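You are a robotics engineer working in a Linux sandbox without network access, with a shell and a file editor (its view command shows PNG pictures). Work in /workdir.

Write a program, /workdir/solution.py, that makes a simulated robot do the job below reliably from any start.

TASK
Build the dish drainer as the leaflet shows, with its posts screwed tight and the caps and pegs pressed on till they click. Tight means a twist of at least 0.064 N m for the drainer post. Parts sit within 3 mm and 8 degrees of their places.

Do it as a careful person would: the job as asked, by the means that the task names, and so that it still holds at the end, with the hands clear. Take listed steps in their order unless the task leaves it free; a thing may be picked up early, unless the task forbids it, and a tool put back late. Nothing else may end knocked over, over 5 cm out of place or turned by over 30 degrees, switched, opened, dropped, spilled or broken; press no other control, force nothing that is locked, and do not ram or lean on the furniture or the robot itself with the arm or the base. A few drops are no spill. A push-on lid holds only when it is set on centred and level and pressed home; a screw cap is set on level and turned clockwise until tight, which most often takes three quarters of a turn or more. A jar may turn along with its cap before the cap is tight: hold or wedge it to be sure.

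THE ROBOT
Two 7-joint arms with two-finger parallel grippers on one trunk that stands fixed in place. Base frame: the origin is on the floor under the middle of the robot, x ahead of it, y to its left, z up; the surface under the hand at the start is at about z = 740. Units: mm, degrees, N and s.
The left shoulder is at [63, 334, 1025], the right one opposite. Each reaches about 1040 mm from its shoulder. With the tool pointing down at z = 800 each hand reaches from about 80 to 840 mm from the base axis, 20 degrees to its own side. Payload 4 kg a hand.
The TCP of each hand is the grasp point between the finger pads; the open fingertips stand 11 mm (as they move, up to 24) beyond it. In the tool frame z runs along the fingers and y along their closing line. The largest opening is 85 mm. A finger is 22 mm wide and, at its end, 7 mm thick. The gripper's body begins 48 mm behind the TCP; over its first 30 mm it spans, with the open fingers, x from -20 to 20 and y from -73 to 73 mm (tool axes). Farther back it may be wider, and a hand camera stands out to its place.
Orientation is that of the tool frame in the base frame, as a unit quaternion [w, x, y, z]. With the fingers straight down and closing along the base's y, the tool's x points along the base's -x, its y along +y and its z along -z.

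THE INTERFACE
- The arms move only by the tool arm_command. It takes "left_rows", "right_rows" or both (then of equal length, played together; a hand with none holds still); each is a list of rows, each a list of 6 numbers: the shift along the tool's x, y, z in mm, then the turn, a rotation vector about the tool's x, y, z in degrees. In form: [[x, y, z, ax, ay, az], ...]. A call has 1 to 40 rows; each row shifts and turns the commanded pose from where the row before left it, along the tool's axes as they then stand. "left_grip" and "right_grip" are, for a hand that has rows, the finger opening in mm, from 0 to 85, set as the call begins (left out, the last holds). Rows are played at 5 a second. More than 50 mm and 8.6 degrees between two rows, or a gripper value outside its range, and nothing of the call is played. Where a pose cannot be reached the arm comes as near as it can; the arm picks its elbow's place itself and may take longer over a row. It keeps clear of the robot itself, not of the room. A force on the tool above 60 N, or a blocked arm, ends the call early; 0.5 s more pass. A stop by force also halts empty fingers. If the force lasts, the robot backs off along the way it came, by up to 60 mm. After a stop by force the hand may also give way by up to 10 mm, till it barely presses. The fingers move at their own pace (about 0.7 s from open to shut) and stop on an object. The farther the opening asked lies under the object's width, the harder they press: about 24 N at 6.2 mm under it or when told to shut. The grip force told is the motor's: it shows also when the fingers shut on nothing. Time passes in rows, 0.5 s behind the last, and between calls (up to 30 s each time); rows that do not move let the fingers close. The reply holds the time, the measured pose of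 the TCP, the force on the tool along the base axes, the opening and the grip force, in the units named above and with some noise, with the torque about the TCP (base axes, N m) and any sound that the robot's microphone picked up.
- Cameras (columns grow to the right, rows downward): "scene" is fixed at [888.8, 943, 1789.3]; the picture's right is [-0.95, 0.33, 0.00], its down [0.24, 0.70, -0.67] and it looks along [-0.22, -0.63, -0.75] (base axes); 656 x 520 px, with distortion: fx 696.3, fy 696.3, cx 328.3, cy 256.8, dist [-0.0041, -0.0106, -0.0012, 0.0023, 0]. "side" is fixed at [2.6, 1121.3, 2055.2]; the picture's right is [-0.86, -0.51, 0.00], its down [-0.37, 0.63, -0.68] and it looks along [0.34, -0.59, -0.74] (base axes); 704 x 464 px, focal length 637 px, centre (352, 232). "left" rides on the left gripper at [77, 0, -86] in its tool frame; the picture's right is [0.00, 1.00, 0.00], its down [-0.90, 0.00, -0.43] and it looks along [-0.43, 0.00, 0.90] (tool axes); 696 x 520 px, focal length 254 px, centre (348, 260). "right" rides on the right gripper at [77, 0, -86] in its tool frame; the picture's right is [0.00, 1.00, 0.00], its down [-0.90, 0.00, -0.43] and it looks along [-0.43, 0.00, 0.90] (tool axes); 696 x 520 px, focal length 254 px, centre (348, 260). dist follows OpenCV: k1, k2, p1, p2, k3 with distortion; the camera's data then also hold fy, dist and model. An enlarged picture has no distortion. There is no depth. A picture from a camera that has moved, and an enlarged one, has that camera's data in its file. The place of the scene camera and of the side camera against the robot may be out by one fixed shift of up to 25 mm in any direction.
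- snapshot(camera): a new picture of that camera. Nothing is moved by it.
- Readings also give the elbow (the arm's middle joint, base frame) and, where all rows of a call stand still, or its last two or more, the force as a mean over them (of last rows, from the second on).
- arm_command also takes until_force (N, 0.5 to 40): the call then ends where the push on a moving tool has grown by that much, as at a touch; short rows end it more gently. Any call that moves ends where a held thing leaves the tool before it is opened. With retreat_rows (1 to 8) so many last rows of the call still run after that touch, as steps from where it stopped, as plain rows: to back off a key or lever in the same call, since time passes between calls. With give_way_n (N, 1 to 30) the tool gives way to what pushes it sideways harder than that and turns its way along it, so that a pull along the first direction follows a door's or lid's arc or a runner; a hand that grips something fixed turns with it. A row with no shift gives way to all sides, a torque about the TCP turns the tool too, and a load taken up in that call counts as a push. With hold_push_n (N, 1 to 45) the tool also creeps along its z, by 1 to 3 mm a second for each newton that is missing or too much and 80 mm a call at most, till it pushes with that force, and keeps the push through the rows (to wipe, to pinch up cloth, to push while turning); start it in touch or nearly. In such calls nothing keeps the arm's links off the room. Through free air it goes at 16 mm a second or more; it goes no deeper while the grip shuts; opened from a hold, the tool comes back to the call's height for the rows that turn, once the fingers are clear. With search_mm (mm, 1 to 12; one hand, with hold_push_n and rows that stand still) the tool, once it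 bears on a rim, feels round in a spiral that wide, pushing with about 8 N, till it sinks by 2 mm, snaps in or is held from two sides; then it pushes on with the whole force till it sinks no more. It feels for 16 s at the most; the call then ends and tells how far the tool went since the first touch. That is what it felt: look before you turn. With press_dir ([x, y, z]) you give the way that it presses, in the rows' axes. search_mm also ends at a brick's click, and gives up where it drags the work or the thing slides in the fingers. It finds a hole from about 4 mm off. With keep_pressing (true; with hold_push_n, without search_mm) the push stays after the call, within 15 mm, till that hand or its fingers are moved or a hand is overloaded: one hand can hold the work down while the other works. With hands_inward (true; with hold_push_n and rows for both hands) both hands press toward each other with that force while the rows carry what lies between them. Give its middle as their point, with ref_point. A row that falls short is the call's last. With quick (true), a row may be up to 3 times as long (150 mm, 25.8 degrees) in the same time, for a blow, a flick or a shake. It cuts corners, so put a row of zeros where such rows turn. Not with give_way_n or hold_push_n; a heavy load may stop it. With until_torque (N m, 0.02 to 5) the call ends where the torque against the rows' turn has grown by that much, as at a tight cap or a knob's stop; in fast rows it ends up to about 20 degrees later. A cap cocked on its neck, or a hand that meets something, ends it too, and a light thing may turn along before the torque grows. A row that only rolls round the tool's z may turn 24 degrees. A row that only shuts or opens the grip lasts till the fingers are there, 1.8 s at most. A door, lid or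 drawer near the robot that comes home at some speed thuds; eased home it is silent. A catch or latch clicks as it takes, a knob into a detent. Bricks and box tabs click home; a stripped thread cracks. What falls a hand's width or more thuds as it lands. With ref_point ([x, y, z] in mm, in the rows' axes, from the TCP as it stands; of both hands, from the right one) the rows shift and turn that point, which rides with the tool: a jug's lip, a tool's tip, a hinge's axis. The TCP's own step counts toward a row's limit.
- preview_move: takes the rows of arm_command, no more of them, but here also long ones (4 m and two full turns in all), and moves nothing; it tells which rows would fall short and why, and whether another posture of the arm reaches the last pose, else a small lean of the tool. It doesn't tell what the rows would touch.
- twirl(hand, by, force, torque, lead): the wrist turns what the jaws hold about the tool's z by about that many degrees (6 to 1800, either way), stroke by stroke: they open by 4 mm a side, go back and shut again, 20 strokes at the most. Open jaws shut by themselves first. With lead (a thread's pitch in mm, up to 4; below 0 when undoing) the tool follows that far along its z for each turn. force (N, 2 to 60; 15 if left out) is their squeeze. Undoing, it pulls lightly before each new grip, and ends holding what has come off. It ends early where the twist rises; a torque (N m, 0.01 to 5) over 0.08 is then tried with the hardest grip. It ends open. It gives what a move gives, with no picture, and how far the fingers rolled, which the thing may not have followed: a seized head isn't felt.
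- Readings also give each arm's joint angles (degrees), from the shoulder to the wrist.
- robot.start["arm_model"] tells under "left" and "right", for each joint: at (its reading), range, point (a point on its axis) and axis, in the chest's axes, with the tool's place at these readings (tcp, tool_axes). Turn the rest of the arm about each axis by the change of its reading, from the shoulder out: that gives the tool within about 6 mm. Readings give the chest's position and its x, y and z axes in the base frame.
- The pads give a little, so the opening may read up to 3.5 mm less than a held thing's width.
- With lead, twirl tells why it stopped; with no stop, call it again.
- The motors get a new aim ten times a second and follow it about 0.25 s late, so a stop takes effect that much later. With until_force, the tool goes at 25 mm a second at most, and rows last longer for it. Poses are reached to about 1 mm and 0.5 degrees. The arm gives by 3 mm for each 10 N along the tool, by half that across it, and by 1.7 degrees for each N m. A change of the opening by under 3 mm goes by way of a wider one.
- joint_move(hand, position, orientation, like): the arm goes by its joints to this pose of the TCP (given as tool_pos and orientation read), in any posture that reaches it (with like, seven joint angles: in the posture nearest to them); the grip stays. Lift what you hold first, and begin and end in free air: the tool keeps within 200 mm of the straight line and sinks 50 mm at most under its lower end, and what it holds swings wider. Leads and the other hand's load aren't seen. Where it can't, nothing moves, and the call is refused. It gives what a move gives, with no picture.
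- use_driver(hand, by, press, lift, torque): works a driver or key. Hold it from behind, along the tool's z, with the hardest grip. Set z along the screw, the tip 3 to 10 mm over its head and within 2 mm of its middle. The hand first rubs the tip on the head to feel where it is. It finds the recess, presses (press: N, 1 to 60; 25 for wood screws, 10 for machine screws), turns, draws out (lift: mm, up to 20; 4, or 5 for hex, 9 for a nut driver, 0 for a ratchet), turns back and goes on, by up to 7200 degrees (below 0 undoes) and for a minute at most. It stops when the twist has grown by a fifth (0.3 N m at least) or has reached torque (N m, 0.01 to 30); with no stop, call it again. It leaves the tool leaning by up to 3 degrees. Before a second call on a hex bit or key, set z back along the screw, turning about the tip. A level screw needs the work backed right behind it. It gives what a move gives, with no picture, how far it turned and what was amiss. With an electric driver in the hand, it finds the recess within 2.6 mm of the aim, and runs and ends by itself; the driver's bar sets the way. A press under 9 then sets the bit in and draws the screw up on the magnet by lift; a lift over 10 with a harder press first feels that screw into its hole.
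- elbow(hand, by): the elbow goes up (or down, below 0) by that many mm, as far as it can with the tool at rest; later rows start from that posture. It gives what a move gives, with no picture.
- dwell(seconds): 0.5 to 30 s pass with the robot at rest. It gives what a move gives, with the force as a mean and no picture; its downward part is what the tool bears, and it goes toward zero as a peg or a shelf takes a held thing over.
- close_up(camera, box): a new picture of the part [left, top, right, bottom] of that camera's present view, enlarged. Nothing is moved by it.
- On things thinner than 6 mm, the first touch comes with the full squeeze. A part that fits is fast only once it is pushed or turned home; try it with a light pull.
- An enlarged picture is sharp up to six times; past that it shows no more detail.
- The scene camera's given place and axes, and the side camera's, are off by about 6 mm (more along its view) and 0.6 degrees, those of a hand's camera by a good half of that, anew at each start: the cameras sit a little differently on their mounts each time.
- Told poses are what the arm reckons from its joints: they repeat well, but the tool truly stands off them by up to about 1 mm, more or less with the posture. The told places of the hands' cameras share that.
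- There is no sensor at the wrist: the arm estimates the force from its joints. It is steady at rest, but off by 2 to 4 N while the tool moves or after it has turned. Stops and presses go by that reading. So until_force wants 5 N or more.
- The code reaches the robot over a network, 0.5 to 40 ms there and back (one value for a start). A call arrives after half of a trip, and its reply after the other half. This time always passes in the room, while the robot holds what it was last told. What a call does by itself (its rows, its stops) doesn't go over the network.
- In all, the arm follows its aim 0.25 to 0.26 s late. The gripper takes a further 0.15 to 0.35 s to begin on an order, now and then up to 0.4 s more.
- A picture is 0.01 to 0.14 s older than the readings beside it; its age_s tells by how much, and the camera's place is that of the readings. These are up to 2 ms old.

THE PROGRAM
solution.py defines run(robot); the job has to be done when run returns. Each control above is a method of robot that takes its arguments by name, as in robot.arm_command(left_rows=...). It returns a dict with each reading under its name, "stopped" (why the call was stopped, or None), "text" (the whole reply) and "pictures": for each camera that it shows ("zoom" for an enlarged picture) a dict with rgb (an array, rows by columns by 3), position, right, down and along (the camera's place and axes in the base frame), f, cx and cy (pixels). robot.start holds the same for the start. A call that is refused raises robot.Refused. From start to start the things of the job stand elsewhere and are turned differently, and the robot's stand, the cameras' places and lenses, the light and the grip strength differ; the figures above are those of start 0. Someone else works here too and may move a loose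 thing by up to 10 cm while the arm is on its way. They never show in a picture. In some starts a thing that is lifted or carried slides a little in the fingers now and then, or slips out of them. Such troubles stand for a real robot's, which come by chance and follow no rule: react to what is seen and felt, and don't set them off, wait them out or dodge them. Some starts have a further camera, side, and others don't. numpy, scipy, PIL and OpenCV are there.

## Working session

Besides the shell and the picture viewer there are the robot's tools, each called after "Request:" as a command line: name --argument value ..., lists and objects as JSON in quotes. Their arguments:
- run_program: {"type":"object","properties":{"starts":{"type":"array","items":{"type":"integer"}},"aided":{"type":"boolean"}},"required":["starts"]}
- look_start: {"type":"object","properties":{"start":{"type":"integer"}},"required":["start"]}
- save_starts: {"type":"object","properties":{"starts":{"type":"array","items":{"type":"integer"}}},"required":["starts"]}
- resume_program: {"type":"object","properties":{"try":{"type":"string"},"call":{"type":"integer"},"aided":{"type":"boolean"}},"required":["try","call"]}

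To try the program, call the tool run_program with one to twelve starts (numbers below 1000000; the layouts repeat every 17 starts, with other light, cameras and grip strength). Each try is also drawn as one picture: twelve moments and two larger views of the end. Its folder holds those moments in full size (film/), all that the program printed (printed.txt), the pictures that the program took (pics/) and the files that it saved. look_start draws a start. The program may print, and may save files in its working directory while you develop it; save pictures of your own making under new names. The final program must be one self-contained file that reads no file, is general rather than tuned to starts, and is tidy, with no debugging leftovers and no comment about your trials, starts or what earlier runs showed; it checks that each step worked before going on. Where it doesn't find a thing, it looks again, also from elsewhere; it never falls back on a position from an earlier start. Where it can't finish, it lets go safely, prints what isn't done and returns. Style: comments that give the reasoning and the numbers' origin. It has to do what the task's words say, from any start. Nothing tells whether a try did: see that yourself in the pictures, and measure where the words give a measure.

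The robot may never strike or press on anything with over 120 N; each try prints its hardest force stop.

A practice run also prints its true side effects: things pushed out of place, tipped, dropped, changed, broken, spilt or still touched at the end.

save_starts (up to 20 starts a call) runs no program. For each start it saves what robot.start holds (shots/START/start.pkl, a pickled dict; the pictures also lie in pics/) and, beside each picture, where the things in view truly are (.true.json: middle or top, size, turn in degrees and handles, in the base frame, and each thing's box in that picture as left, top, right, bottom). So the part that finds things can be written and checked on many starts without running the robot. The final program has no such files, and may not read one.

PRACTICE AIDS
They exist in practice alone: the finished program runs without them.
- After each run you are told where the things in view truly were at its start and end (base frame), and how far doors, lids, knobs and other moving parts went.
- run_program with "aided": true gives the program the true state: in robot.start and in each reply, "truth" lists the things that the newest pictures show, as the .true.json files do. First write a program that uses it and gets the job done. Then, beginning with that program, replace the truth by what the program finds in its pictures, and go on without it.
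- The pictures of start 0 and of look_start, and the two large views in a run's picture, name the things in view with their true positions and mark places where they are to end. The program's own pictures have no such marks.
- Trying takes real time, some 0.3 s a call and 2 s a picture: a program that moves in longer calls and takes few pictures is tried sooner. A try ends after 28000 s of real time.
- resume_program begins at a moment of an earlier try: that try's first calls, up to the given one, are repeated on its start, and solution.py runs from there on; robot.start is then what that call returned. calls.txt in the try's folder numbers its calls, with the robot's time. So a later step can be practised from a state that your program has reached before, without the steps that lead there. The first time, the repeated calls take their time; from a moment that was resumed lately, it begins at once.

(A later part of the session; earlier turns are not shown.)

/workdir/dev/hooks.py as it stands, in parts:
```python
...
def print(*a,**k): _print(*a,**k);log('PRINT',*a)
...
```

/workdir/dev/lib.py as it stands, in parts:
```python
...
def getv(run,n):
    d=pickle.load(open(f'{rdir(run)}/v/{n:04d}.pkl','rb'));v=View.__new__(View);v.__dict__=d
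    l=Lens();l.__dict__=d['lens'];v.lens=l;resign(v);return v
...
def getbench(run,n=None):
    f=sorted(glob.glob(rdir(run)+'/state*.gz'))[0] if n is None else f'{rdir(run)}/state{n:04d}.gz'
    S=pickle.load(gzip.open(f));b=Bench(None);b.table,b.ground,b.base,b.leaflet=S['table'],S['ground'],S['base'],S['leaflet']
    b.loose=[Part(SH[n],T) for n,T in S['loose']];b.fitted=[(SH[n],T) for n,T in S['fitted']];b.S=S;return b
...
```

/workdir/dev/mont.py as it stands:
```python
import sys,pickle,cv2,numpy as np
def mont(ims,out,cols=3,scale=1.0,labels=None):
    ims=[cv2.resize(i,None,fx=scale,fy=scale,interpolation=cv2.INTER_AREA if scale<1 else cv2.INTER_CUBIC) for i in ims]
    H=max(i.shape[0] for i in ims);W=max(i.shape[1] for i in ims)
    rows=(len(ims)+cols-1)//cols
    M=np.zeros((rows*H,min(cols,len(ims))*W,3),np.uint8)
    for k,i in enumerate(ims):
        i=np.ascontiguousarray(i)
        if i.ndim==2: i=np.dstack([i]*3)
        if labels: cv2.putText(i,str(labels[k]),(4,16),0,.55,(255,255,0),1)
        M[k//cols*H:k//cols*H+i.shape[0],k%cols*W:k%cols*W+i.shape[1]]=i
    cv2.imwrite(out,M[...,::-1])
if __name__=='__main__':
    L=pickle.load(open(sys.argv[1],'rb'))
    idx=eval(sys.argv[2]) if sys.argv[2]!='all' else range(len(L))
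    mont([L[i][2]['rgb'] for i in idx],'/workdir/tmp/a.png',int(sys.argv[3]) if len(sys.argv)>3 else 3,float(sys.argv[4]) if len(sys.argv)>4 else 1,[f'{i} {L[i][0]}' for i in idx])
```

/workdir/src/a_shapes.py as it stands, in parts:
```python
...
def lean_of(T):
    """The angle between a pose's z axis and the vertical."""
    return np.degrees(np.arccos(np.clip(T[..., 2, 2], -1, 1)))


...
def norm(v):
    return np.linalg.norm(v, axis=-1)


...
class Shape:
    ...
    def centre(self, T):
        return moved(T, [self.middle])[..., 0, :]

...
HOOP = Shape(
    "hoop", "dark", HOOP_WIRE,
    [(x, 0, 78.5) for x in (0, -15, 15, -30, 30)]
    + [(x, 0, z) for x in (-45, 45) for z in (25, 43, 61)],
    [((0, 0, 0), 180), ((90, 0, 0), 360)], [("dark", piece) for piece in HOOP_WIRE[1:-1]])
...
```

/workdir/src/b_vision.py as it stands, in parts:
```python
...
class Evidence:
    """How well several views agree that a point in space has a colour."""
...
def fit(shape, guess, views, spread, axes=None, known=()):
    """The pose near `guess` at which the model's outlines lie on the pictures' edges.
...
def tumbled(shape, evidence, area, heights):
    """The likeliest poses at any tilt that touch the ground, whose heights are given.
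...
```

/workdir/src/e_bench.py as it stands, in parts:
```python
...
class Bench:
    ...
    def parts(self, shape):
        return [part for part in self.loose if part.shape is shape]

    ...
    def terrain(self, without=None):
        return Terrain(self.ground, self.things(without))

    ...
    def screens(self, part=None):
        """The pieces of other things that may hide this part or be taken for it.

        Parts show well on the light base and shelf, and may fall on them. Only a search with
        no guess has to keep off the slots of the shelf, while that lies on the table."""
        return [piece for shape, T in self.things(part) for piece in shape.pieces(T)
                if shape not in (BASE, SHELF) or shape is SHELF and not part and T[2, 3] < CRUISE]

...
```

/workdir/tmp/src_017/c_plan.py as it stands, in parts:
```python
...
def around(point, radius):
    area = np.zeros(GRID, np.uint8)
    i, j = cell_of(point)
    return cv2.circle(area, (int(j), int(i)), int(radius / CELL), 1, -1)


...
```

```bash
cd /workdir && cat src/f_job.py
```

```text
# ---------------------------------------------------------------------------- the job

# seats:   poses on the base
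# entry:   how far above its seat a part first meets the drainer
# entered: a part that is lower than this has found its holes or pins
# force:   what pushes it home; it is less than makes it slide in the fingers
Step = namedtuple("Step", "shape seats entry entered force")
STEPS = (
    Step(HOOP, [pose((x, 0, 12)) @ spin(90) for x, _, _ in HOLES[::2]], 15.3, 11, 12),
    Step(POST, [pose((x, y, 18)) for x, y, _ in STUDS], 8.5, 5.8, 8),
    Step(SHELF, [SHELF_SEAT], 18, 12, 5),
    Step(CAP, [SHELF_SEAT @ pose((x, y, 4)) for x in (49, -49) for y in (-88, 88)], 14, 10, 20),
    Step(PEG, [SHELF_SEAT @ pose((0, y, 4)) for y in (-63, 63)], 10, 6.5, 20),
    Step(CUP, [SHELF_SEAT @ pose((0, 0, -58))], 62, 50, 5),
)
CLICKING = (CAP, PEG)
# A third over the 0.064 N m asked for; above 0.08, twirl also tries it with its hardest grip.
TIGHT = 0.085
# The stud's thread has a pitch of 1 mm and takes three turns. Strokes give it half a turn more,
# or a whole one where twirl cannot finish the work.
PITCH, WINDING, CRANKING = 1, 1250, 1500
TRIES = 6


def stable_rests(shape):
    """A hoop has to lie, as it can't stand on its own; a cup is never set upside down."""
    return shape.rests[1:] if shape is HOOP else shape.rests[:2]


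class Job:
    """Takes the parts to their seats."""

    def __init__(self, robot):
        self.arms = Arms(robot)
        self.bench = Bench(self.arms)
        self.hand, self.part = HANDS[0], None       # the hand and the part in work
        self.held = self.width = None               # its pose in the tool frame, and its width
        self.clicks = 0                             # the count of clicks before it went on
        self.seats = {}                             # for each shape, in the order of filling

    @property
    def tool(self):
        return self.arms.tool(self.hand)

    @property
    def clicked(self):
        return self.arms.clicks > self.clicks

    def miss(self, seat, T):
        """How far a part at this pose is from its seat: sideways, upward, and in its lean."""
        offset = inverse(self.bench.base @ seat) @ T
        return norm(offset[:2, 3]), offset[2, 3], lean_of(offset)

    def sits(self, seat, T, height=4):
        """Whether a part is in its seat. The seat allows it less play than this, and a part
        that has missed it stands on a rim, 8 mm or more too high."""
        aside, above, lean = self.miss(seat, T)
        return aside < 4 and above < height and lean < 7

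    # -- choosing

    def prepare(self):
        """Surveys the table, and settles from which end each row of seats is filled."""
        self.bench.survey()
        for step in STEPS:
            self.seats[step.shape] = max(step.seats, step.seats[::-1],
                                         key=functools.partial(self.ease, step))

    def ease(self, step, seats):
        """Rates an order of seats. Starting far from the parts, little is carried over what is
        fitted. But a fallen hoop can only be brought by a slanted hand, from the side of the
        empty holes, so for hoops the choice of grips at the last seat counts."""
        bench, goals = self.bench, self.bench.base @ np.array(seats)
        if step.shape is not HOOP:
            return sum(norm(goals[0, :3, 3] - part.centre) for part in bench.parts(step.shape))
        terrain = Terrain(bench.ground, bench.things() + [(HOOP, goal) for goal in goals[:-1]])
        slanted = np.array([each.tool for each in GRIPS[HOOP][0][len(SLANTS):]])
        tools = combined(goals[-1] @ spin(EITHER_WAY), slanted)
        return sum(np.isfinite(place_costs(hand, tools, 6, terrain, step.entry)).sum() for hand in HANDS)

    def choose(self, shape, goal):
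        """Picks the next part and has a fresh look at it: one that is at the goal already or in
        the way on the drainer, else one that has given no trouble, stands upright and is near."""
        def trouble(part):
            distance = norm(part.pose[:3, 3] - goal[:3, 3])
            in_the_way = (np.abs(moved(inverse(bench.base), [part.centre])) < (170, 120, 250)).all()
            return distance > 30, part.tries - 2 * in_the_way, lean_of(part.pose) > 10, distance

        bench, parts = self.bench, self.bench.parts(shape)
        self.part = (bench.locate(min(parts, key=trouble)) if parts
                     else bench.seek(shape, bench.look_round()))
        if self.part is None:
            raise Setback(f"no {shape.name} was found")
        self.part.tries += 1

    def free_places(self, rests, hands):
        """Poses for the part on the bare table or tray, with room all round and in good reach of
        each of these hands in turn; those between the arms come first."""
        shape, heights = self.part.shape, self.bench.terrain(self.part).heights
        level = sum(distance_to(np.abs(heights - z) > 1.5) for z in (TABLE, TRAY_FLOOR))
        room = np.minimum(level, distance_to(self.bench.traps(self.part)) - 15) - shape.radius
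        spots = CORNER + CELL * np.moveaxis(np.indices(GRID), 0, -1)
        costs = np.where(room > 4, norm(spots - (450, 0)) - 4 * np.minimum(room, 55), np.inf)
        places = []
        for hand in hands * 6:
            own = np.where(np.abs(norm(spots - SHOULDER[hand][:2]) - 490) < 190, costs, np.inf)
            if np.isfinite(own.min()):
                spot = spots.reshape(-1, 2)[own.argmin()]
                costs[around(spot, 100) > 0] = np.inf
                ground = pose((*spot, heights[cell_of(spot)]))
                places += [ground @ spin(yaw) @ pose(shape.centre(rest) * (-1, -1, 0)) @ rest
                           for rest, period in rests for yaw in range(0, max(period, 1), 45)]
        return places

    def plan(self, goal, entry):
        """A move to the goal, else to a place from which there is one, else just out, else None."""
        part, shape, terrain = self.part, self.part.shape, self.bench.terrain(self.part)
        tools = {hand: self.arms.tool(hand) for hand in HANDS}
        first, again = itertools.tee(grasps(shape, part.pose, terrain, part.failed))
        move = plan_move(shape, first, goal, terrain, tools, entry)
        if move:
            return move
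        options = list(again)
        for place in self.free_places(stable_rests(shape), HANDS):
            move = plan_move(shape, options, place, terrain, tools, 0)
            if move and plan_move(shape, grasps(shape, place, terrain), goal, terrain, tools, entry):
                return move
        return plan_rescue(shape, part.pose, terrain, part.failed)

    def plan_push(self):
        """A push that gives the part more room, or None. A part in its rack must not be pushed."""
        bench, part = self.bench, self.part
        if part.shape in (HOOP, POST) and lean_of(part.pose) < 15:
            return None
        return best_push(part.shape, part.pose, bench.terrain(part), bench.terrain(), bench.table)

    # -- taking and carrying

    def take(self, move):
        arms, bench, part, shape = self.arms, self.bench, self.part, self.part.shape
        self.hand = hand = move.hand
        held, opening = inverse(move.pick) @ part.pose, min(move.grip.width + move.gap, 85)
        tips = moved(move.pick, gripper_points(round(opening))[0])[:, 2].min()
        rise = moved(part.pose, shape.vertices)[:, 2].max() + 15 - tips
        part.failed.append(move)
        bench.move(hand, raised(move.pick, rise), opening)

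        # A last look, in case the part has been moved while the hand was on its way.
        view = arms.look(hand, moved(part.pose, shape.vertices))
        found = fit(shape, part.pose, [view], (1.5, 1.5, 0.3, 0.3, 0.3, 1), known=bench.screens(part))
        if found.seen > 10:
            if found.agreement < 0.45 or norm(shape.centre(found.pose) - part.centre) > 5:
                raise Setback(f"the {shape.name} is not where it was")
            part.pose = found.pose
        pick = part.pose @ inverse(held)
        arms.settle(hand, raised(pick, rise), 1)
        arms.lower(hand, rise, SLOW)
        if self.tool[2, 3] - pick[2, 3] > 4:
            raise Setback(f"the fingers met something above the {shape.name}")

        # The fingers centre the part along their closing line, and only along that.
        self.held, self.width = inverse(self.tool) @ part.pose, move.grip.width
        self.held[1, 3] -= (inverse(self.tool) @ pick)[1, 3]
        bench.busy = hand
        arms.set_fingers(hand, 0)
        self.check_hold()
        part.failed.pop()
        # The rack's holes are 15 mm deep; the part is drawn out slowly so that it doesn't jam.
        arms.follow(hand, [raised(self.tool, 24)], SLOW)
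        self.check_hold()

    def push(self, hand, first, shift):
        """Pushes the part with the shut fingers, starting from the pose `first`."""
        arms, part = self.arms, self.part
        self.hand = hand
        self.bench.move(hand, raised(first, 40), 0)
        arms.settle(hand, raised(first, 30), 1)
        arms.lower(hand, 30, SLOW)
        if self.tool[2, 3] - first[2, 3] > 6:
            raise Setback(f"the fingers met something beside the {part.shape.name}")
        first = self.tool
        arms.play(hand, rows_through(np.array([first, shift @ first]), SLOW), until_force=TOUCH)
        part.pose, part.failed = pose(self.tool[:3, 3] - first[:3, 3]) @ part.pose, []
        arms.rise(hand, 45)

    def check_hold(self):
        """The pads give by up to 3.5 mm; empty fingers read under 0.8 mm."""
        self.part.pose = self.tool @ self.held
        if not max(self.width - 4.5, 0.8) < self.arms.opening(self.hand) < self.width + 3:
            raise Setback(f"the {self.part.shape.name} is not in the fingers")

    def carry(self, goals, entry, height):
        """Brings the held part to this height over the nearest goal that it can be set on."""
        bench, part = self.bench, self.part
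        place = plan_place(self.hand, self.tool, part.shape, self.held, self.width, goals,
                           bench.terrain(part), entry) if goals else None
        if place is None:
            raise Setback(f"held like this, the {part.shape.name} does not get to its place")
        place = raised(place, height)
        distance, angle = apart(self.tool, place)
        if distance > 30 or angle > 20:
            bench.move(self.hand, place, part=part, held=self.held)
        else:
            self.arms.settle(self.hand, place)
        self.check_hold()

    def look_at_held(self):
        """Measures how the part sits in the fingers, and where the drainer is."""
        part, shape = self.part, self.part.shape
        self.check_hold()
        views, known = self.bench.close_views(self.hand, part), self.bench.screens(part)
        # A cap's outline hardly shows how it is turned; the grasp tells that better.
        turns = np.array([1.5, 2.5, 1]) * (0.3 if shape is CAP else 1)
        found = fit(shape, part.pose, views, (2, 0.5, 1.5, *turns), self.tool, known)
        if found.agreement < 0.75:
            # It may have slid: down, or round the line between the pads.
            pads = self.tool @ pose((0, 0, finger_reach(self.width) - 12))
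            guesses = [raised(pads @ pose(turn=(0, swing, 0)) @ inverse(pads) @ part.pose, -drop)
                       for swing in ((0,) if shape is CAP else (0, 12, -12, 30, -30))
                       for drop in (0, 8, 16)]
            slid = max((fit(shape, guess, views, (4, 0.8, 4, *2 * turns), self.tool, known)
                        for guess in guesses), key=merit)
            if slid.agreement > found.agreement + 0.15:
                found = slid
        if found.agreement > 0.45:
            part.pose, self.held = found.pose, inverse(self.tool) @ found.pose

    def let_go(self):
        self.part.pose = self.tool @ self.held
        self.arms.set_fingers(self.hand, self.width + LEAVE_GAP)
        self.bench.busy = None
        self.arms.rise(self.hand, 45)

    def put_down(self, places):
        self.carry(places, 0, 20)
        self.arms.lower(self.hand, 21)
        self.let_go()

    # -- fitting

    def hover(self, step, seat):
        goal = self.bench.base @ seat
        self.carry([goal], step.entry, step.entry + 25)
        self.bench.post_watcher(self.hand, self.part, step.shape.centre(raised(goal, step.entry)))

    def insert(self, step, seat):
        """Lowers the held part into its seat and presses it down."""
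        arms, hand = self.arms, self.hand

        def height():
            return self.miss(seat, self.tool @ self.held)[1]

        self.hover(step, seat)
        for _ in range(6):
            self.look_at_held()
            aside, _, lean = self.miss(seat, self.part.pose)
            if aside > 5 or lean > 5:
                self.hover(step, seat)
                continue
            self.carry([self.bench.base @ seat], step.entry, step.entry + 6)
            self.clicks = arms.clicks
            arms.lower(hand, height() + 1)
            if height() > step.entered:
                arms.press(hand, 8, 2, search_mm=4)
            if height() < step.entered:
                if not self.clicked:
                    arms.press(hand, step.force, 2)
                # It may have slid in the fingers instead. A click rules that out, and so does
                # the cup's long way down; the other parts are looked at.
                if step.shape in (HOOP, POST, SHELF):
                    self.look_at_held()
                self.check_hold()
                if self.clicked or self.sits(seat, self.part.pose, step.entered):
                    return
            arms.rise(hand, step.entry + 25 - height())
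        raise Setback(f"the {step.shape.name} does not enter its seat")

    def bring(self, step, seat):
        """Takes the part to its seat, if need be by way of a place where it is gripped anew."""
        goal = self.bench.base @ seat
        for _ in range(4):
            move = self.plan(goal, step.entry)
            push = self.plan_push() if move is None or len(self.part.failed) > 2 else None
            if push:
                self.push(*push)
            elif move is None:
                raise Setback(f"the fingers can't get at the {step.shape.name}")
            elif move.goal is goal:
                self.take(move)
                self.insert(step, seat)
                self.let_go()
                return
            else:
                self.take(move)
                if move.goal is None:
                    self.set_aside()
                else:
                    self.put_down([move.goal])
            if not self.bench.examine(self.part):
                break
        raise Setback(f"the {step.shape.name} did not stay as it was set down")

    def press_home(self, shape, seat):
        """Presses a part that sits on its pin with the shut fingertips, harder if it doesn't click."""
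        arms, bench = self.arms, self.bench
        top, terrain = shape.vertices[:, 2].max(), bench.terrain(self.part)
        for slant, hand in itertools.product(SLANTS, (self.hand, OTHER[self.hand])):
            touch = inverse(grip((0, 0, top), 0, 0, slant).tool)
            place = plan_place(hand, arms.tool(hand), shape, touch, 0, [bench.base @ seat], terrain, 1)
            if place is not None:
                self.hand = hand
                bench.move(hand, raised(place, 22), 0)
                arms.settle(hand, raised(place, 18))
                arms.lower(hand, 20)
                for force in (30, 45):
                    if not self.clicked:
                        arms.press(hand, force, 2)
                arms.rise(hand, 45)
                arms.set_fingers(hand, 40)
                return
        raise Setback(f"no hand can press on the {shape.name}")

    def wind(self, stroke, angle, squeezed, pace):
        """Turns the post by at least this angle, stroke by stroke. Once it is tight the pads
        slide on it, so the squeeze limits the twist."""
        arms, hand = self.arms, self.hand
        turning = raised(stroke, -np.arange(len(stroke)) * 10 / 360 * PITCH)
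        for count in range(int(np.ceil(angle / 10 / (len(stroke) - 1)))):
            if count:
                arms.follow(hand, stroke[::-1], pace, rest=1)
            arms.settle(hand, stroke[0], 1.2)
            try:
                arms.set_fingers(hand, squeezed)
                if not 9.5 < arms.opening(hand) < 17:
                    raise Setback("the post is not between the fingers")
                arms.follow(hand, self.tool @ inverse(stroke[0]) @ turning, pace)
            finally:
                arms.set_fingers(hand, 14 + LEAVE_GAP)

    def screw(self, seat):
        """Turns the post on its stud clockwise; tells whether the wrist felt it get tight."""
        arms, post = self.arms, self.part
        post.pose = pose((*post.pose[:2, 3], TABLE + seat[2, 3]))
        hand, stroke = plan_stroke(post.pose, self.bench.terrain(post), self.hand)
        if hand is None:
            raise Setback("no hand can turn the post")
        self.hand, upright = hand, lean_of(stroke[0]) > 177
        self.bench.move(hand, raised(stroke[0], 45), 14 + LEAVE_GAP)
        if arms.lower(hand, 42, SLOW):
            raise Setback("the fingers met something above the post")
        self.bench.strayed = True
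        if upright:
            # twirl's strokes are short and slow, so it only does the end.
            self.wind(stroke, WINDING, 9, BRISK)
            third = len(stroke) // 3
            arms.follow(hand, stroke[:third:-1], BRISK, rest=1)
            arms.settle(hand, stroke[third + 1], 1)
            for _ in range(3):
                arms.call("twirl", hand=hand, by=720, force=20, torque=TIGHT, lead=PITCH)
                if "rose to the torque" in arms.now["text"]:
                    break
            else:
                raise Setback("the post does not get tight")
        else:
            self.wind(stroke, CRANKING, 0, STEADY)
        arms.rise(hand, 45)
        return upright

    def confirm(self, seat, height):
        """Checks that the part is in its seat: from where the hands are, else from closer by."""
        bench, part = self.bench, self.part
        views = bench.close_views(self.hand, part)
        part.pose = bench.base @ seat
        found = fit(part.shape, part.pose, views, (2, 2, 3, 2, 2, 2), known=bench.screens(part))
        if not (found.agreement > 0.6 and self.sits(seat, found.pose, height)
                or bench.examine(part) and self.sits(seat, part.pose, height)):
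            raise Setback(f"the {part.shape.name} is not home in its seat")

    def install(self, step, number):
        """One try at filling a seat."""
        bench, shape, seat = self.bench, step.shape, self.seats[step.shape][number]
        self.recover()
        self.choose(shape, bench.base @ seat)
        # After a setback the part may be in its seat already. A post may have been turned and
        # must stay there; a cap or peg that has not clicked is taken off and set on anew.
        if not self.sits(seat, self.part.pose, step.entered) or shape in CLICKING and not self.clicked:
            self.bring(step, seat)
        if shape in CLICKING:
            if not self.clicked:
                self.press_home(shape, seat)
            if not self.clicked:
                raise Setback(f"the {shape.name} does not click")
        elif shape is POST and not self.screw(seat):
            # With no twist to go by, the height has to tell: a loose post stands 3 mm higher.
            self.confirm(seat, 1.8)
        else:
            self.confirm(seat, 4)
        bench.loose.remove(self.part)
        bench.fitted.append((shape, seat))
        self.part, self.clicks = None, self.arms.clicks

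    def check_clicks(self):
        """If a cap or peg was heard to come off later on, all are pressed once more."""
        clicking = [(shape, seat) for shape, seat in self.bench.fitted if shape in CLICKING]
        for shape, seat in clicking:
            self.clicks = self.arms.clicks
            if self.clicks < len(clicking):
                self.press_home(shape, seat)
        if self.arms.clicks < len(clicking):
            raise Setback("a cap or peg has come loose")

    # -- setbacks

    def set_aside(self):
        """Frees the hand. What it holds is set down as it lies best. Where the fingertips stand
        out too far for that, it is let go just above the table, and at the worst right here."""
        arms, shape = self.arms, self.part.shape
        turns = [rest for rest, _ in stable_rests(shape)] + [self.tool @ self.held]
        for rests in stable_rests(shape), [(shape.set_down(T, 14), 360) for T in turns]:
            with contextlib.suppress(Setback):
                self.check_hold()
                self.put_down(self.free_places(rests, (self.hand,)))
            if not self.bench.busy:
                return
        if arms.opening(self.hand) > 0.8:
            arms.lower(self.hand, self.tool[2, 3] - TABLE, SLOW)
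        self.let_go()

    def recover(self):
        """Puts things in order after a setback, and finds out where they are now."""
        if self.bench.busy:
            self.set_aside()
        if self.bench.strayed:
            self.bench.seek_drainer()
        part, self.part = self.part, None
        if part is not None:
            self.bench.locate(part)

    def persist(self, action):
        """Tries an action anew after each setback; tells whether it was done."""
        for _ in range(TRIES):
            try:
                action()
                return True
            # The other two come from sums on a picture that shows nothing to work on.
            except (Setback, ValueError, cv2.error) as setback:
                print(f"Setback: {setback}.")
        return False

    def withdraw(self):
        """Ends with empty hands, well clear of the work."""
        if self.bench.busy:
            self.set_aside()
        for hand in HANDS:
            self.bench.move(hand, PARKED[hand])

    def build(self):
        """Does the tasks in their order, and returns the names of those that are left."""
        tasks = [("finding the parts", self.prepare)]
        tasks += [(f"{step.shape.name} {number + 1}", functools.partial(self.install, step, number))
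                  for step in STEPS for number in range(len(step.seats))]
        tasks += [("making sure of the clicks", self.check_clicks)]
        while tasks and self.persist(tasks[0][1]):
            tasks.pop(0)
        if not self.persist(self.withdraw):
            tasks.append(("getting the hands clear", self.withdraw))
        return [name for name, _ in tasks]


def run(robot):
    left = Job(robot).build()
    print("Not done: " + ", ".join(left) + "." if left else "The dish drainer is built.")
```

```bash
cd /workdir && cat dev/hooks.py; cat dev/lib.py; cat dev/t48.py; cat build.sh; ls runs | tail -12
```

```text
# ======== DEV HOOKS
import pickle, os, time, sys, json, traceback, inspect, gzip
np.set_printoptions(precision=1, suppress=True, linewidth=200)
class D: n=0; t=0; pic=0; job=None; fit=0; views=[]; quiet=0; t0=time.time(); takes={}
LOG=open('log.txt','w',buffering=1)
def log(*a): _print('%4d %6.1f'%(D.n,D.t),*a,file=LOG)
_print=print
def print(*a,**k): _print(*a,**k);log('PRINT',*a)
def ps(T): return '%s %s'%(T[:3,3],turn_of(T))
def tl(T):
    t,y=tilt_and_yaw(T);return '%s y%.0f t%s'%(T[:3,3],y,t[:2].round())
class Rob:
    def __init__(s,r): s.r=r;s.start=r.start;s.Refused=r.Refused
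    def __getattr__(s,name):
        def f(**k):
            r=getattr(s.r,name)(**k);D.n+=1
            if name not in('snapshot','close_up'):
                D.t=r['t'];h=k.get('hand') or ('left' if 'left_rows' in k else 'right')
                ex=[l for l in r['text'].split('\n') if not l.startswith(('left_','right_','chest','t:')) and 'joints allow' not in l]
                w,x,y,z=r[h+'_orientation'];T=pose(r[h+'_tool_pos'],Rotation.from_quat([x,y,z,w]).as_rotvec(degrees=True))
                st=[fr.function for fr in inspect.stack(0)[2:9] if fr.function not in('ask','call','play','follow')][:2]
                log(h[0],'/'.join(st),len(k.get(h+'_rows',[])) or name,{a:b for a,b in k.items() if a in('hold_push_n','search_mm',h+'_grip')} or '',tl(T),'F',r[h+'_contact_force'],'w',r[h+'_gripper_width'],r[h+'_finger_force'],'j7 %.0f ey %.0f j1 %.0f'%(r[h+'_joint angles'][6],r[h+'_elbow'][1],r[h+'_joint angles'][0]),'!! '+' | '.join(ex) if ex else '')
            elif 'heard' in r['text']: log('picture !!',r['text'][-80:])
            return r
        return f
_look=Arms.look
def look(s,hand,points=None):
    v=_look(s,hand,points);v.n=D.n;v.hand=hand
    os.makedirs('v',exist_ok=True)
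    pickle.dump(v.__dict__|{'lens':v.lens.__dict__,'signs':None},open('v/%04d.pkl'%D.n,'wb'))
    log('look',hand,'f%.0f'%v.focal);return v
Arms.look=look
SH={s.name:s for s in (BASE,HOOP,POST,CAP,PEG,CUP,SHELF,LEAFLET)}
_fit=fit
def fit(shape,guess,views,spread,axes=None,known=()):
    f=_fit(shape,guess,views,spread,axes,known);who=inspect.stack(0)[1].function
    if who=='<genexpr>': who='slid'
    if who not in('find','find_drainer','refit_cap'):
        D.fit+=1;d=shape.centre(f.pose)-shape.centre(guess);r=turn_of(f.pose@inverse(guess))
        if axes is not None: d,r=d@axes[:3,:3],r@axes[:3,:3]
        log('  fit#%d'%D.fit,who,shape.name,[v.n for v in views],'a%.2f n%d'%(f.agreement,f.count),'c',shape.centre(f.pose),'lean %.1f'%lean_of(f.pose),'d',d,r)
        os.makedirs('f',exist_ok=True)
        pickle.dump(dict(shape=shape.name,marks=shape.marks if shape.name not in SH else None,screens=shape.screens,guess=guess,views=[(v.n,v.told,v.hand_pieces[8:],v.lens.error) for v in views],spread=spread,axes=axes,known=[k.astype(np.float32) for k in known],pose=f.pose),open('f/%04d.pkl'%D.fit,'wb'))
    return f
def fs(shape,f): return 'a%.2f n%d c%s lean %.0f'%(f.agreement,f.count,shape.centre(f.pose),lean_of(f.pose))
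_find=find
def find(shape,views,area,known,wanted,heights=None):
    t=time.time();fallen=heights is not None;r=_find(shape,views,area,known,wanted,heights)
    log('  find',shape.name,fallen,[v.n for v in views][:4],'%.0fs'%(time.time()-t),' | '.join(fs(shape,f) for f in r));return r
find.__name__='find'
def wrap(cls,name,show):
    old=getattr(cls,name)
    def new(s,*a,**k):
        t=time.time();r=old(s,*a,**k);log('  >',name,show(s,r,*a,**k),'%.0fs'%(time.time()-t) if name=='plan' else '');return r
    setattr(cls,name,new)
wrap(Bench,'examine',lambda s,r,p:'%s %s c%s lean %.0f yaw %.0f'%(r,p.shape.name,p.centre,lean_of(p.pose),yaw_of(p.pose)))
wrap(Bench,'find_drainer',lambda s,r,*a:'%s %s'%(r,r and ps(s.base)))
wrap(Job,'plan_push',lambda s,m:m and (m[0],tl(m[1]),m[2][:3,3]))
wrap(Job,'plan',lambda s,m,goal,entry:m and (m.hand,round(m.cost,1),m.goal is goal or ('RESCUE' if m.goal is None else ps(m.goal)),tl(m.pick),ps(inverse(s.part.pose)@m.pick),m.gap))
wrap(Job,'sits',lambda s,r,seat,T,h=4:'%s %s %s'%(inspect.stack(0)[2].function,r,np.array(s.miss(seat,T))))
def state(j):
    b=j.bench
    return dict(n=D.n,table=b.table,ground=b.ground,base=b.base,leaflet=b.leaflet,loose=[(p.shape.name,p.pose) for p in b.loose],fitted=[(s.name,T) for s,T in b.fitted],lenses={h:l.__dict__ for h,l in j.arms.lenses.items()},clicks=j.arms.clicks,seats={k.name:v for k,v in j.seats.items()})
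def restore(j,S):
    b=j.bench;b.table,b.ground,b.base,b.leaflet=S['table'],S['ground'],S['base'],S['leaflet'];D.n=S['n']
    b.loose=[Part(SH[n],T) for n,T in S['loose']];b.fitted=[(SH[n],T) for n,T in S['fitted']];j.clicks=j.arms.clicks=S.get('clicks',0)
    for h in HANDS: j.arms.lenses[h].__dict__.update(S['lenses'][h])
    D.skip=len(b.fitted);j.prepare=lambda:None;j.seats={SH[k]:v for k,v in S['seats'].items()} if 'seats' in S else {t.shape:t.seats for t in STEPS}
D.skip=0
_install=Job.install
class Stop(BaseException): pass
def install(s,step,seat):
    D.number=seat
    if D.skip: D.skip-=1;return
    pickle.dump(state(s),gzip.open('state%04d.gz'%D.n,'wb'))
    log('==== install',step.shape.name,len(s.bench.fitted),'real %.0f'%(time.time()-D.t0))
    if not s.bench.fitted: log('parts',*['\n      %s %s lean %.0f'%(p.shape.name,p.centre,lean_of(p.pose)) for p in s.bench.loose],'\n base',ps(s.bench.base),'leaflet',ps(s.bench.leaflet),[ps(l.error) for l in s.arms.lenses.values()])
    if len(s.bench.fitted)>=CFG.get('stop',99): raise Stop
    if step.shape.name in CFG.get('omit',()): return
    if CFG.get('flip')==len(s.bench.fitted):
        CFG['flip']=None
        for h in HANDS:
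            s.bench.move(h,PARKED[h]);n=s.arms.now;J=n[h+'_joint angles'];log('flip from',J)
            s.arms.call('joint_move',hand=h,position=n[h+'_tool_pos'],orientation=n[h+'_orientation'],like=[150,-5,-170,J[3],0,J[5],J[6]]);log('flipped',s.arms.now[h+'_joint angles'])
    return _install(s,step,seat)
Job.install=install
_take=Job.take
D.pending=D.frac=None;D.dropped=[]
def take(s,move):
    _take(s,move);key=(s.part.shape.name,D.number)
    if list(CFG.get('drop',{}).get(key[0],())).count(D.number)>D.dropped.count(key):
        D.dropped.append(key);g=np.random.default_rng([int(abs(s.tool[0,3]*1000)),CFG.get('seed',0)]);D.frac=g.uniform(*CFG.get('frac',(0.05,1)))
Job.take=take
_travel=Arms.travel
def travel(s,hand,way,terrain,opening=None,load=None):
    if load is not None and D.frac is not None:
        D.pending=int(D.frac*(len(rows_through(flight(hand,way,terrain,round(s.opening(hand)),load),LADEN))+1));D.frac=None
    return _travel(s,hand,way,terrain,opening,load)
Arms.travel=travel
_follow=Arms.follow
def follow(s,hand,poses,pace,opening=None,rest=0):
    j=D.job
    if D.pending is not None and j.bench.busy==hand:
        rows=rows_through(np.array([s.tool(hand),*poses]),pace)
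        if len(rows)>D.pending:
            k,D.pending=D.pending,None
            if k: s.play(hand,rows[:k])
            log('DROP',j.part.shape.name,'at',j.part.shape.centre(s.tool(hand)@j.held))
            s.play(hand,rows[k:k+4],j.width+7);s.set_fingers(hand,0)
            raise Setback('injected drop')
        D.pending-=len(rows)
    return _follow(s,hand,poses,pace,opening,rest)
Arms.follow=follow
_let=Job.let_go
def let_go(s): D.pending=D.frac=None;_let(s)
Job.let_go=let_go
_persist=Job.persist
def persist(s,action):
    def act():
        try: action()
        except (ValueError,cv2.error): print('FAULT',traceback.format_exc()[-700:]);raise
    r=_persist(s,act)
    if not r and CFG.get('goon'): print('GAVE UP, going on');return True
    return r
Job.persist=persist
_init=Job.__init__
def init(s,robot):
    _init(s,Rob(robot));D.job=s
    for k,v in enumerate(CFG.get('variants',())):
        try: os.close(os.open('/workdir/tmp/claim_%s_%d'%(CFG['tag'],k),os.O_CREAT|os.O_EXCL))
        except OSError: continue
        CFG.update(v);break
    log('CFG',{k:v for k,v in CFG.items() if k!='variants'})
    if CFG.get('resume'): restore(s,pickle.load(gzip.open(CFG['resume'])))
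Job.__init__=init
_run=run
def run(robot):
    try: _run(robot)
    except Stop: pass
    except Exception: _print(traceback.format_exc()[-900:]);log(traceback.format_exc())
    print('end t %.0f real %.0f calls %d'%(D.t,time.time()-D.t0,D.n))
import pickle,json,time,sys,glob,gzip,os
for f in sorted(glob.glob('/workdir/src/[a-f]_*.py')): exec(compile(open(f).read(),f,'exec'))
sys.path.insert(0,'/workdir/dev')
from mont import mont
np.set_printoptions(precision=2,suppress=True,linewidth=170)
SH={s.name:s for s in (BASE,HOOP,POST,CAP,PEG,CUP,SHELF,LEAFLET)}
def rdir(run): return glob.glob(f'/workdir/runs/{run}*')[0]
def getv(run,n):
    d=pickle.load(open(f'{rdir(run)}/v/{n:04d}.pkl','rb'));v=View.__new__(View);v.__dict__=d
    l=Lens();l.__dict__=d['lens'];v.lens=l;resign(v);return v
def getf(run,k):
    F=pickle.load(open(f'{rdir(run)}/f/{k:04d}.pkl','rb'));V=[]
    for n,told,extra,err in F['views']:
        v=getv(run,n);v.told=told;v.hand_pieces=v.hand_pieces[:len(v.hand_pieces)]+list(extra);v.lens.error=err;V.append(v)
    F['views']=V;F['shape']=SH.get(F['shape']) or Shape('x','dark',[TRAY],marks=F['marks'],screens=F.get('screens',()));F['known']=[k.astype(float) for k in F['known']];return F
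def draw(view,items,known=(),mask=True):
    im=view.rgb.copy()
    if mask:
        for c in cv2.findContours(view.fingers,cv2.RETR_LIST,cv2.CHAIN_APPROX_NONE)[0]: cv2.drawContours(im,[c],-1,(0,120,255),1)
    for shape,T in items:
        line=outline(shape,T,view,known)
        if len(line.points)<2: continue
        e,ok=find_edges(view,line,T,1.2)
        for u,k in zip(view.project(moved(T,line.points)),ok): cv2.circle(im,tuple(int(round(v)) for v in u),1,(0,255,0) if k else (255,255,0),-1)
    return im
def truth(s):
    D={}
    for f in glob.glob(f'/workdir/shots/{s%17}/pics/*.true.json'):
        for t in json.load(open(f))['things']: D[(t['name'],tuple(t['centre']))]=t
    return list(D.values())
def getbench(run,n=None):
    f=sorted(glob.glob(rdir(run)+'/state*.gz'))[0] if n is None else f'{rdir(run)}/state{n:04d}.gz'
    S=pickle.load(gzip.open(f));b=Bench(None);b.table,b.ground,b.base,b.leaflet=S['table'],S['ground'],S['base'],S['leaflet']
    b.loose=[Part(SH[n],T) for n,T in S['loose']];b.fitted=[(SH[n],T) for n,T in S['fitted']];b.S=S;return b
def survey_views(run):
    b=getbench(run);V=[]
    for f in sorted(glob.glob(rdir(run)+'/v/*.pkl')):
        n=int(os.path.basename(f)[:4])
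        if n>b.S['n']: break
        v=getv(run,n);v.lens.__dict__.update(b.S['lenses'][v.hand]);V.append(v)
    return b,V
RUNS14=['014_start17','014_start20','014_start24','014_start33']
def resign(v):
    light,red,warm=v.layers();v.signs=np.dstack([-light,(red-warm/2)/(light+12),red])
# re-does the nearby searches of a run with the present finder
exec(open('/workdir/dev/lib.py').read());import re
for run in sys.argv[1:]:
    L=open(rdir(run)+'/log.txt').read().split('\n');states=sorted(int(f[-7:-3]) for f in glob.glob(rdir(run)+'/state*'))
    for i,l in enumerate(L):
        m=re.match(r'\s*(\d+).*find (\w+) True \[(\d+), (\d+), (\d+)\] (\d+)s (.*)',l)
        if not m or m[2]=='shelf': continue
        n=int(m[1]);shape=SH[m[2]];b=getbench(run,max(s for s in states if s<=n));V=[getv(run,int(m[k])) for k in (3,4,5)]
        mid=np.mean([v.eye[:3,3]+350*(inverse(v.eye)[:3,:3].T@(lambda r:r/norm(r))(np.r_[(v.size/2-v.centre)/v.focal,1])) for v in V],0)
        ps=b.parts(shape)
        if ps: b.loose.remove(max(ps,key=lambda p:b.terrain(p).clearance(p.pose,shape.vertices)-norm(p.centre[:2]-mid[:2])/10))
        t=time.time();r=find(shape,V,b.table&around(mid,170+shape.radius),b.screens(),3,b.terrain().heights)
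        nxt=next((x for x in L[i:] if 'examine True' in x),'')
        print(run,n,shape.name,'%.0fs(%ss)'%(time.time()-t,m[6]),'OLD',m[7][:44].split('|')[0],'NEW',' | '.join('a%.2f n%d %s l%.0f'%(f.agreement,f.count,shape.centre(f.pose).round(),lean_of(f.pose)) for f in r[:2]),'THEN',nxt[29:70],flush=True)
#!/bin/bash
# ./build.sh            final program
# ./build.sh '{"stop":3}'   dev build with that config (stop, resume, drop{name:[k]}, height, aside, goon, omit)
cd /workdir; cat src/[a-f]_*.py > solution.py
if [ -n "$1" ]; then printf '\n\nCFG = %s\n' "$1" >> solution.py; cat dev/hooks.py >> solution.py; fi
python3 -m py_compile solution.py && rm -rf __pycache__
015_start21
015_start23
015_start31
015_start50
016_start18
016_start23
016_start31
016_start50
017_start2
017_start5
017_start8
017_start9
```

```bash
cd /workdir && python3 dev/lg.py 017_start2 235 300 | cut -c1-230 | head -90; cat dev/show.py
```

```text
238  fit#68 examine hoop [235, 238] a0.93 n258 c [429.5 336.7 788.2] lean 0.5 d [0.2 -0.9 0.6] [-0.4 -0.2 0. ]
238  > examine True hoop c[429.5 336.7 788.2] lean 0 yaw -1
238  > sits install False [225.4 -4.1 0. ]
238  > plan ('left', (4.1), True, '[429.5 336.7 836. ] y179 t[0. 0.]', '[0. 0. 88.5] [-180. 0. 0.]', 20) 0s
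241  fit#69 take hoop [241] a0.97 n137 c [430.7 337.2 788.3] lean 0.1 d [1.2 0.5 0. ] [-0.1 0. 0.1]
243 l lower/take 7 [430.9 337.7 835.3] y179 t[-0. -0.] F [-0.7, -0.8, -0.7] w 25.6 0.1
244 l set_fingers/take 1 {'left_grip': 0.0} [431. 337.7 835.4] y179 t[-0. -0.] F [-0.1, -0.8, 0.2] w 5.5 28.3
245 l take/take 5 [430.9 337.9 860. ] y179 t[-0. -0.] F [-1.2, -0.1, -1.6] w 5.5 28.8
249 DROP hoop at [294.9 175.4 827.9]
251 PRINT Setback: injected drop.
251 ==== install hoop 3 real 566
252 l set_fingers/let_go 1 {'left_grip': 20.0} [327.6 85.3 878.2] y-180 t[0. -0.] F [-1.7, 0.3, 0.1] w 19.9 0.0
263  find hoop True [257, 260, 263] 10s a0.50 n95 c[524. 109.3 798.5] lean 39 | a0.51 n79 c[538.7 102.4 780. ] lean 39 | a0.43 n65 c[436.7 194.9 795.8] lean 25
269  fit#70 examine hoop [266, 269] a0.17 n47 c [517.4 110.7 799.4] lean 38.1 d [-6.6 1.4 0.8] [1.7 1. -0.2]
269  find hoop True [266, 269] 3s a0.98 n70 c[450.4 147.4 791.5] lean 1
269  > examine False hoop c[524. 109.3 798.5] lean 39 yaw -89
275  fit#71 examine hoop [272, 275] a0.15 n48 c [538.4 102.2 774.2] lean 44.2 d [-0.3 -0.2 -5.8] [-2.4 -5.5 0.6]
275  find hoop True [272, 275] 3s a0.53 n132 c[555.4 77.2 789.1] lean 16
275  > examine False hoop c[538.7 102.4 780. ] lean 39 yaw -89
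281  fit#72 examine hoop [278, 281] a0.41 n82 c [440. 191.8 794.7] lean 19.3 d [3.3 -3.1 -1.2] [-5.8 2.7 -0.5]
281  find hoop True [278, 281] 4s a0.96 n95 c[451.2 145.7 792.1] lean 3
281  > examine False hoop c[436.7 194.9 795.8] lean 25 yaw 2
285 l mind_elbow/travel elbow [429.4 474.4 1029.4] y90 t[-0. 0.] F [-0.8, -0.1, 0.3] w 85.2 0.0 !! left hand out of reach, approached as far as the arm can: row 1
# show.py RUN item... ; item = fit number, or vN for a plain view
exec(open('/workdir/dev/lib.py').read())
ims=[];lab=[];run=sys.argv[1]
for a in sys.argv[2:]:
    if ':' in a: run,a=a.split(':')
    if a[0]=='v': ims.append(getv(run,int(a[1:])).rgb);lab.append(a)
    else:
        F=getf(run,int(a))
        for v in F['views']: ims.append(draw(v,[(F['shape'],F['pose'])],F['known']));lab.append(f'#{a} v{v.n}')
mont(ims,'/workdir/tmp/a.png',3 if len(ims)!=4 else 2,float(os.environ.get('S',.85)),lab)
```

```bash
cd /workdir && S=.8 python3 dev/show.py 017_start2 v257 v260 v263; grep -n "look\|find \|examine \|PRINT" runs/017_start2/log.txt | sed -n '/^[0-9]*: 28[0-9]/,$p' | cut -c1-220 | grep -v "look " | head -40
```

```text
427: 281  374.4   fit#72 examine hoop [278, 281] a0.41 n82 c [440.  191.8 794.7] lean 19.3 d [ 3.3 -3.1 -1.2] [-5.8  2.7 -0.5]
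428: 281  374.4   find hoop True [278, 281] 4s a0.96 n95 c[451.2 145.7 792.1] lean 3
429: 281  374.4   > examine False hoop c[436.7 194.9 795.8] lean 25 yaw 2 
456: 307  407.8   find hoop True [287, 290, 295, 299] 19s a0.54 n48 c[203.2  -0.6 791.4] lean 36 | a0.52 n46 c[208.8 -19.8 799.4] lean 36 | a0.50 n48 c[200.2 -15.  787. ] lean 36
474: 324  455.1   fit#73 examine hoop [314, 324] a0.14 n40 c [194.1  -0.4 788.8] lean 35.5 d [-9.1  0.2 -2.6] [ 0.5 -0.  -0.5]
475: 324  455.1   find hoop True [314, 324] 3s a0.49 n135 c[189.  -28.2 814.9] lean 12
476: 324  455.1   > examine False hoop c[203.2  -0.6 791.4] lean 36 yaw 91 
491: 338  482.2   fit#74 examine hoop [335, 338] a0.05 n15 c [207.8 -16.6 802. ] lean 35.1 d [-1.   3.2  2.5] [-2.5 -1.  -0.1]
492: 338  482.2   find hoop True [335, 338] 3s a0.42 n77 c[184.1  18.5 782.5] lean 13
493: 338  482.2   > examine False hoop c[208.8 -19.8 799.4] lean 36 yaw 92 
500: 344  492.0   fit#75 examine hoop [341, 344] a0.17 n51 c [191.  -14.4 789.9] lean 31.9 d [-9.3  0.6  2.9] [ 2.5 -5.3  3.7]
501: 344  492.0   find hoop True [341, 344] 3s a0.45 n124 c[186.  -42.5 806.7] lean 12
502: 344  492.0   > examine False hoop c[200.2 -15.  787. ] lean 36 yaw 85 
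533: 374  536.7   find hoop True [347, 350, 353, 356] 27s 
540: 380  566.2   fit#76 examine hoop [377, 380] a0.88 n251 c [430.8 377.2 788.5] lean 3.7 d [ 0.2 -0.7  0.2] [-1.  -0.5  0.3]
541: 380  566.2   > examine True hoop c[430.8 377.2 788.5] lean 4 yaw -0 
567: 400  594.5   fit#80 look_at_held hoop [399, 400] a0.93 n134 c [450.6 113.4 830.1] lean 0.2 d [-1.3 -0.3  2.1] [-0.1  0.5  0. ]
576: 406  601.0   fit#83 look_at_held hoop [405, 406] a0.93 n138 c [452.4 112.5 790.8] lean 0.8 d [ 0.6 -0.9 -0.3] [ 1.  -0.2  0.2]
627: 450  667.6   find hoop True [418, 421, 426, 435] 21s a0.55 n52 c[199.9   1.1 786.8] lean 36 | a0.52 n54 c[193.   -9.2 777.4] lean 36 | a0.54 n45 c[218.   12.  772.4] lean 32
640: 462  704.2   fit#87 examine hoop [459, 462] a0.07 n23 c [202.8   5.6 787.2] lean 42.1 d [2.9 4.5 0.4] [ 2.   6.2 -2.5]
641: 462  704.2   find hoop True [459, 462] 4s a0.46 n107 c[202.4  -7.9 809.5] lean 2
642: 462  704.2   > examine False hoop c[199.9   1.1 786.8] lean 36 yaw 88 
649: 468  714.6   fit#88 examine hoop [465, 468] a0.18 n54 c [185.3  -9.5 774.1] lean 32.4 d [-7.7 -0.3 -3.4] [-1.3 -3.3  0.2]
650: 468  714.6   find hoop True [465, 468] 4s a0.44 n116 c[199.8  10.9 803.3] lean 8
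651: 468  714.6   > examine False hoop c[193.   -9.2 777.4] lean 36 yaw 90 
658: 474  723.5   fit#89 examine hoop [471, 474] a0.05 n14 c [218.    8.5 768.4] lean 31.5 d [-0.  -3.5 -4. ] [ 2.6 -1.8 -0.8]
659: 474  723.5   find hoop True [471, 474] 4s a0.47 n122 c[194.6   5.6 781.8] lean 18
660: 474  723.5   > examine False hoop c[218.   12.  772.4] lean 32 yaw 86 
689: 502  763.2   find hoop True [478, 481, 484, 487] 23s a0.40 n61 c[252.5 251.2 905.3] lean 28
696: 508  790.1   fit#90 examine hoop [505, 508] a0.09 n25 c [249.6 259.8 909.3] lean 23.6 d [-2.9  8.6  4. ] [-0.9 -4.3 -2.2]
697: 508  790.1   find hoop True [505, 508] 3s a0.50 n70 c[212.3 284.  810. ] lean 7
698: 508  790.1   > examine False hoop c[252.5 251.2 905.3] lean 28 yaw 92 
699: 508  790.1 PRINT Setback: no hoop was found.
736: 543  849.3   find hoop True [516, 523, 531, 535] 18s a0.53 n46 c[206.9   4.2 796.7] lean 37 | a0.49 n50 c[198.5  -8.  785.1] lean 35 | a0.47 n51 c[190.8 -15.4 774.4] lean 36
747: 553  877.2   fit#91 examine hoop [550, 553] a0.29 n85 c [201.3   2.7 801.6] lean 31.3 d [-5.6 -1.5  4.9] [-3.1 -5.2  2.1]
748: 553  877.2   find hoop True [550, 553] 3s a0.42 n104 c[185.3  -8.3 774.7] lean 30
749: 553  877.2   > examine False hoop c[206.9   4.2 796.7] lean 37 yaw 82 
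756: 559  885.4   fit#92 examine hoop [556, 559] a0.15 n47 c [193.6  -7.  789.3] lean 35.4 d [-4.9  1.1  4.2] [ 4.3 -0.2 -1.9]
757: 559  885.4   find hoop True [556, 559] 3s a0.47 n120 c[200.6  48.7 805. ] lean 3
758: 559  885.4   > examine False hoop c[198.5  -8.  785.1] lean 35 yaw 90 
```

View /workdir/tmp/a.png

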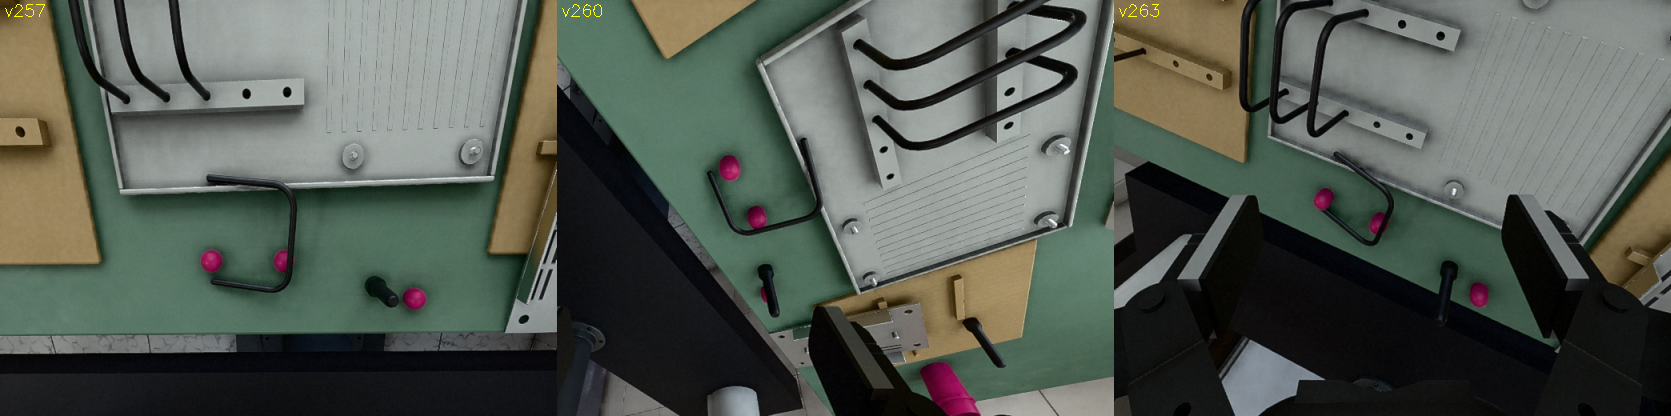

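```bash
cd /workdir && cat > dev/t49.py <<'EOF'
exec(open('/workdir/dev/lib.py').read())
run='017_start2';b=getbench(run,251);V=[getv(run,n) for n in (257,260,263)]
ps=b.parts(HOOP);print([p.centre for p in ps])
b.loose.remove(min(ps,key=lambda p:norm(p.centre[:2]-(300,150))))
area=b.table&around(np.array([327.6,85.3]),220);known=b.screens();H=b.terrain().heights
ev=Evidence(V,'dark',known)
G=tumbled(HOOP,ev,area,H)
for k,T in enumerate(G[:30]): 
    f=fit(HOOP,T,V,(3,3,3,5,5,4),known=known) if k<16 or norm(HOOP.centre(T)-(302,113,758))<30 else None
    print(k,HOOP.centre(T),'%.0f'%lean_of(T),f and 'a%.2f n%d %s'%(f.agreement,f.count,HOOP.centre(f.pose)))
ims=[]
for v,im,valid in ev.images: ims.append(np.uint8(np.dstack([im,im,1-valid])*255))
mont(ims,'/workdir/tmp/a.png',3,.8)
EOF
python3 dev/t49.py
```

```text
[array([430.6 , 377.9 , 788.34]), array([430.69, 337.92, 812.96])]
0 [197.4  40.  765.8] 129 a0.29 n58 [196.35  37.38 762.72]
1 [195.56  70.   777.31] 159 a0.15 n28 [197.37  69.55 776.48]
2 [199.56  84.   781.31] 159 a0.18 n35 [203.27  81.94 774.16]
3 [193.69  94.   777.97] 162 a0.14 n29 [194.71  95.34 778.95]
4 [193.08  26.21 775.7 ] 153 a0.37 n73 [184.46  24.67 772.25]
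5 [197.38 116.   776.55] 156 a0.13 n25 [202.22 114.33 776.13]
6 [197.4  62.  765.8] 129 a0.30 n61 [196.28  62.23 762.38]
7 [195.56  56.   777.31] 159 a0.15 n27 [196.91  60.18 774.98]
8 [197.69  42.   781.97] 162 a0.28 n57 [186.1   37.32 775.28]
9 [196.6   90.   764.23] 126 a0.31 n64 [196.01  92.23 762.66]
10 [198.11 128.32 772.6 ] 144 a0.14 n27 [205.01 126.44 773.19]
11 [196.6   76.   764.23] 126 a0.29 n60 [196.03  81.78 762.71]
12 [200.71 102.72 784.54] 156 a0.16 n31 [199.32  99.31 782.17]
13 [200.76 130.   760.91] 120 a0.28 n60 [196.54 128.84 762.29]
14 [201.23 103.07 765.8 ] 129 a0.29 n59 [196.63 103.42 762.4 ]
15 [200.46  71.72 788.21] 155 a0.16 n33 [201.32  72.2  787.22]
16 [200.71  11.28 784.54] 156 None
17 [198.99  28.51 787.58] 153 None
18 [202.71  53.28 788.54] 156 None
19 [210.31  36.42 776.6 ] 135 None
20 [203.72  16.   766.6 ] 123 None
21 [199.69 126.24 785.78] 161 None
22 [196.6  118.   764.23] 126 None
23 [190.81 141.98 774.76] 150 None
24 [201.69 114.24 789.78] 161 None
25 [201.23  84.96 793.78] 161 None
26 [392.   -93.09 774.76] 150 None
27 [207.67 120.15 771.75] 125 None
28 [205.45  49.36 768.11] 126 None
29 [194.71 151.3  783.52] 152 None
```

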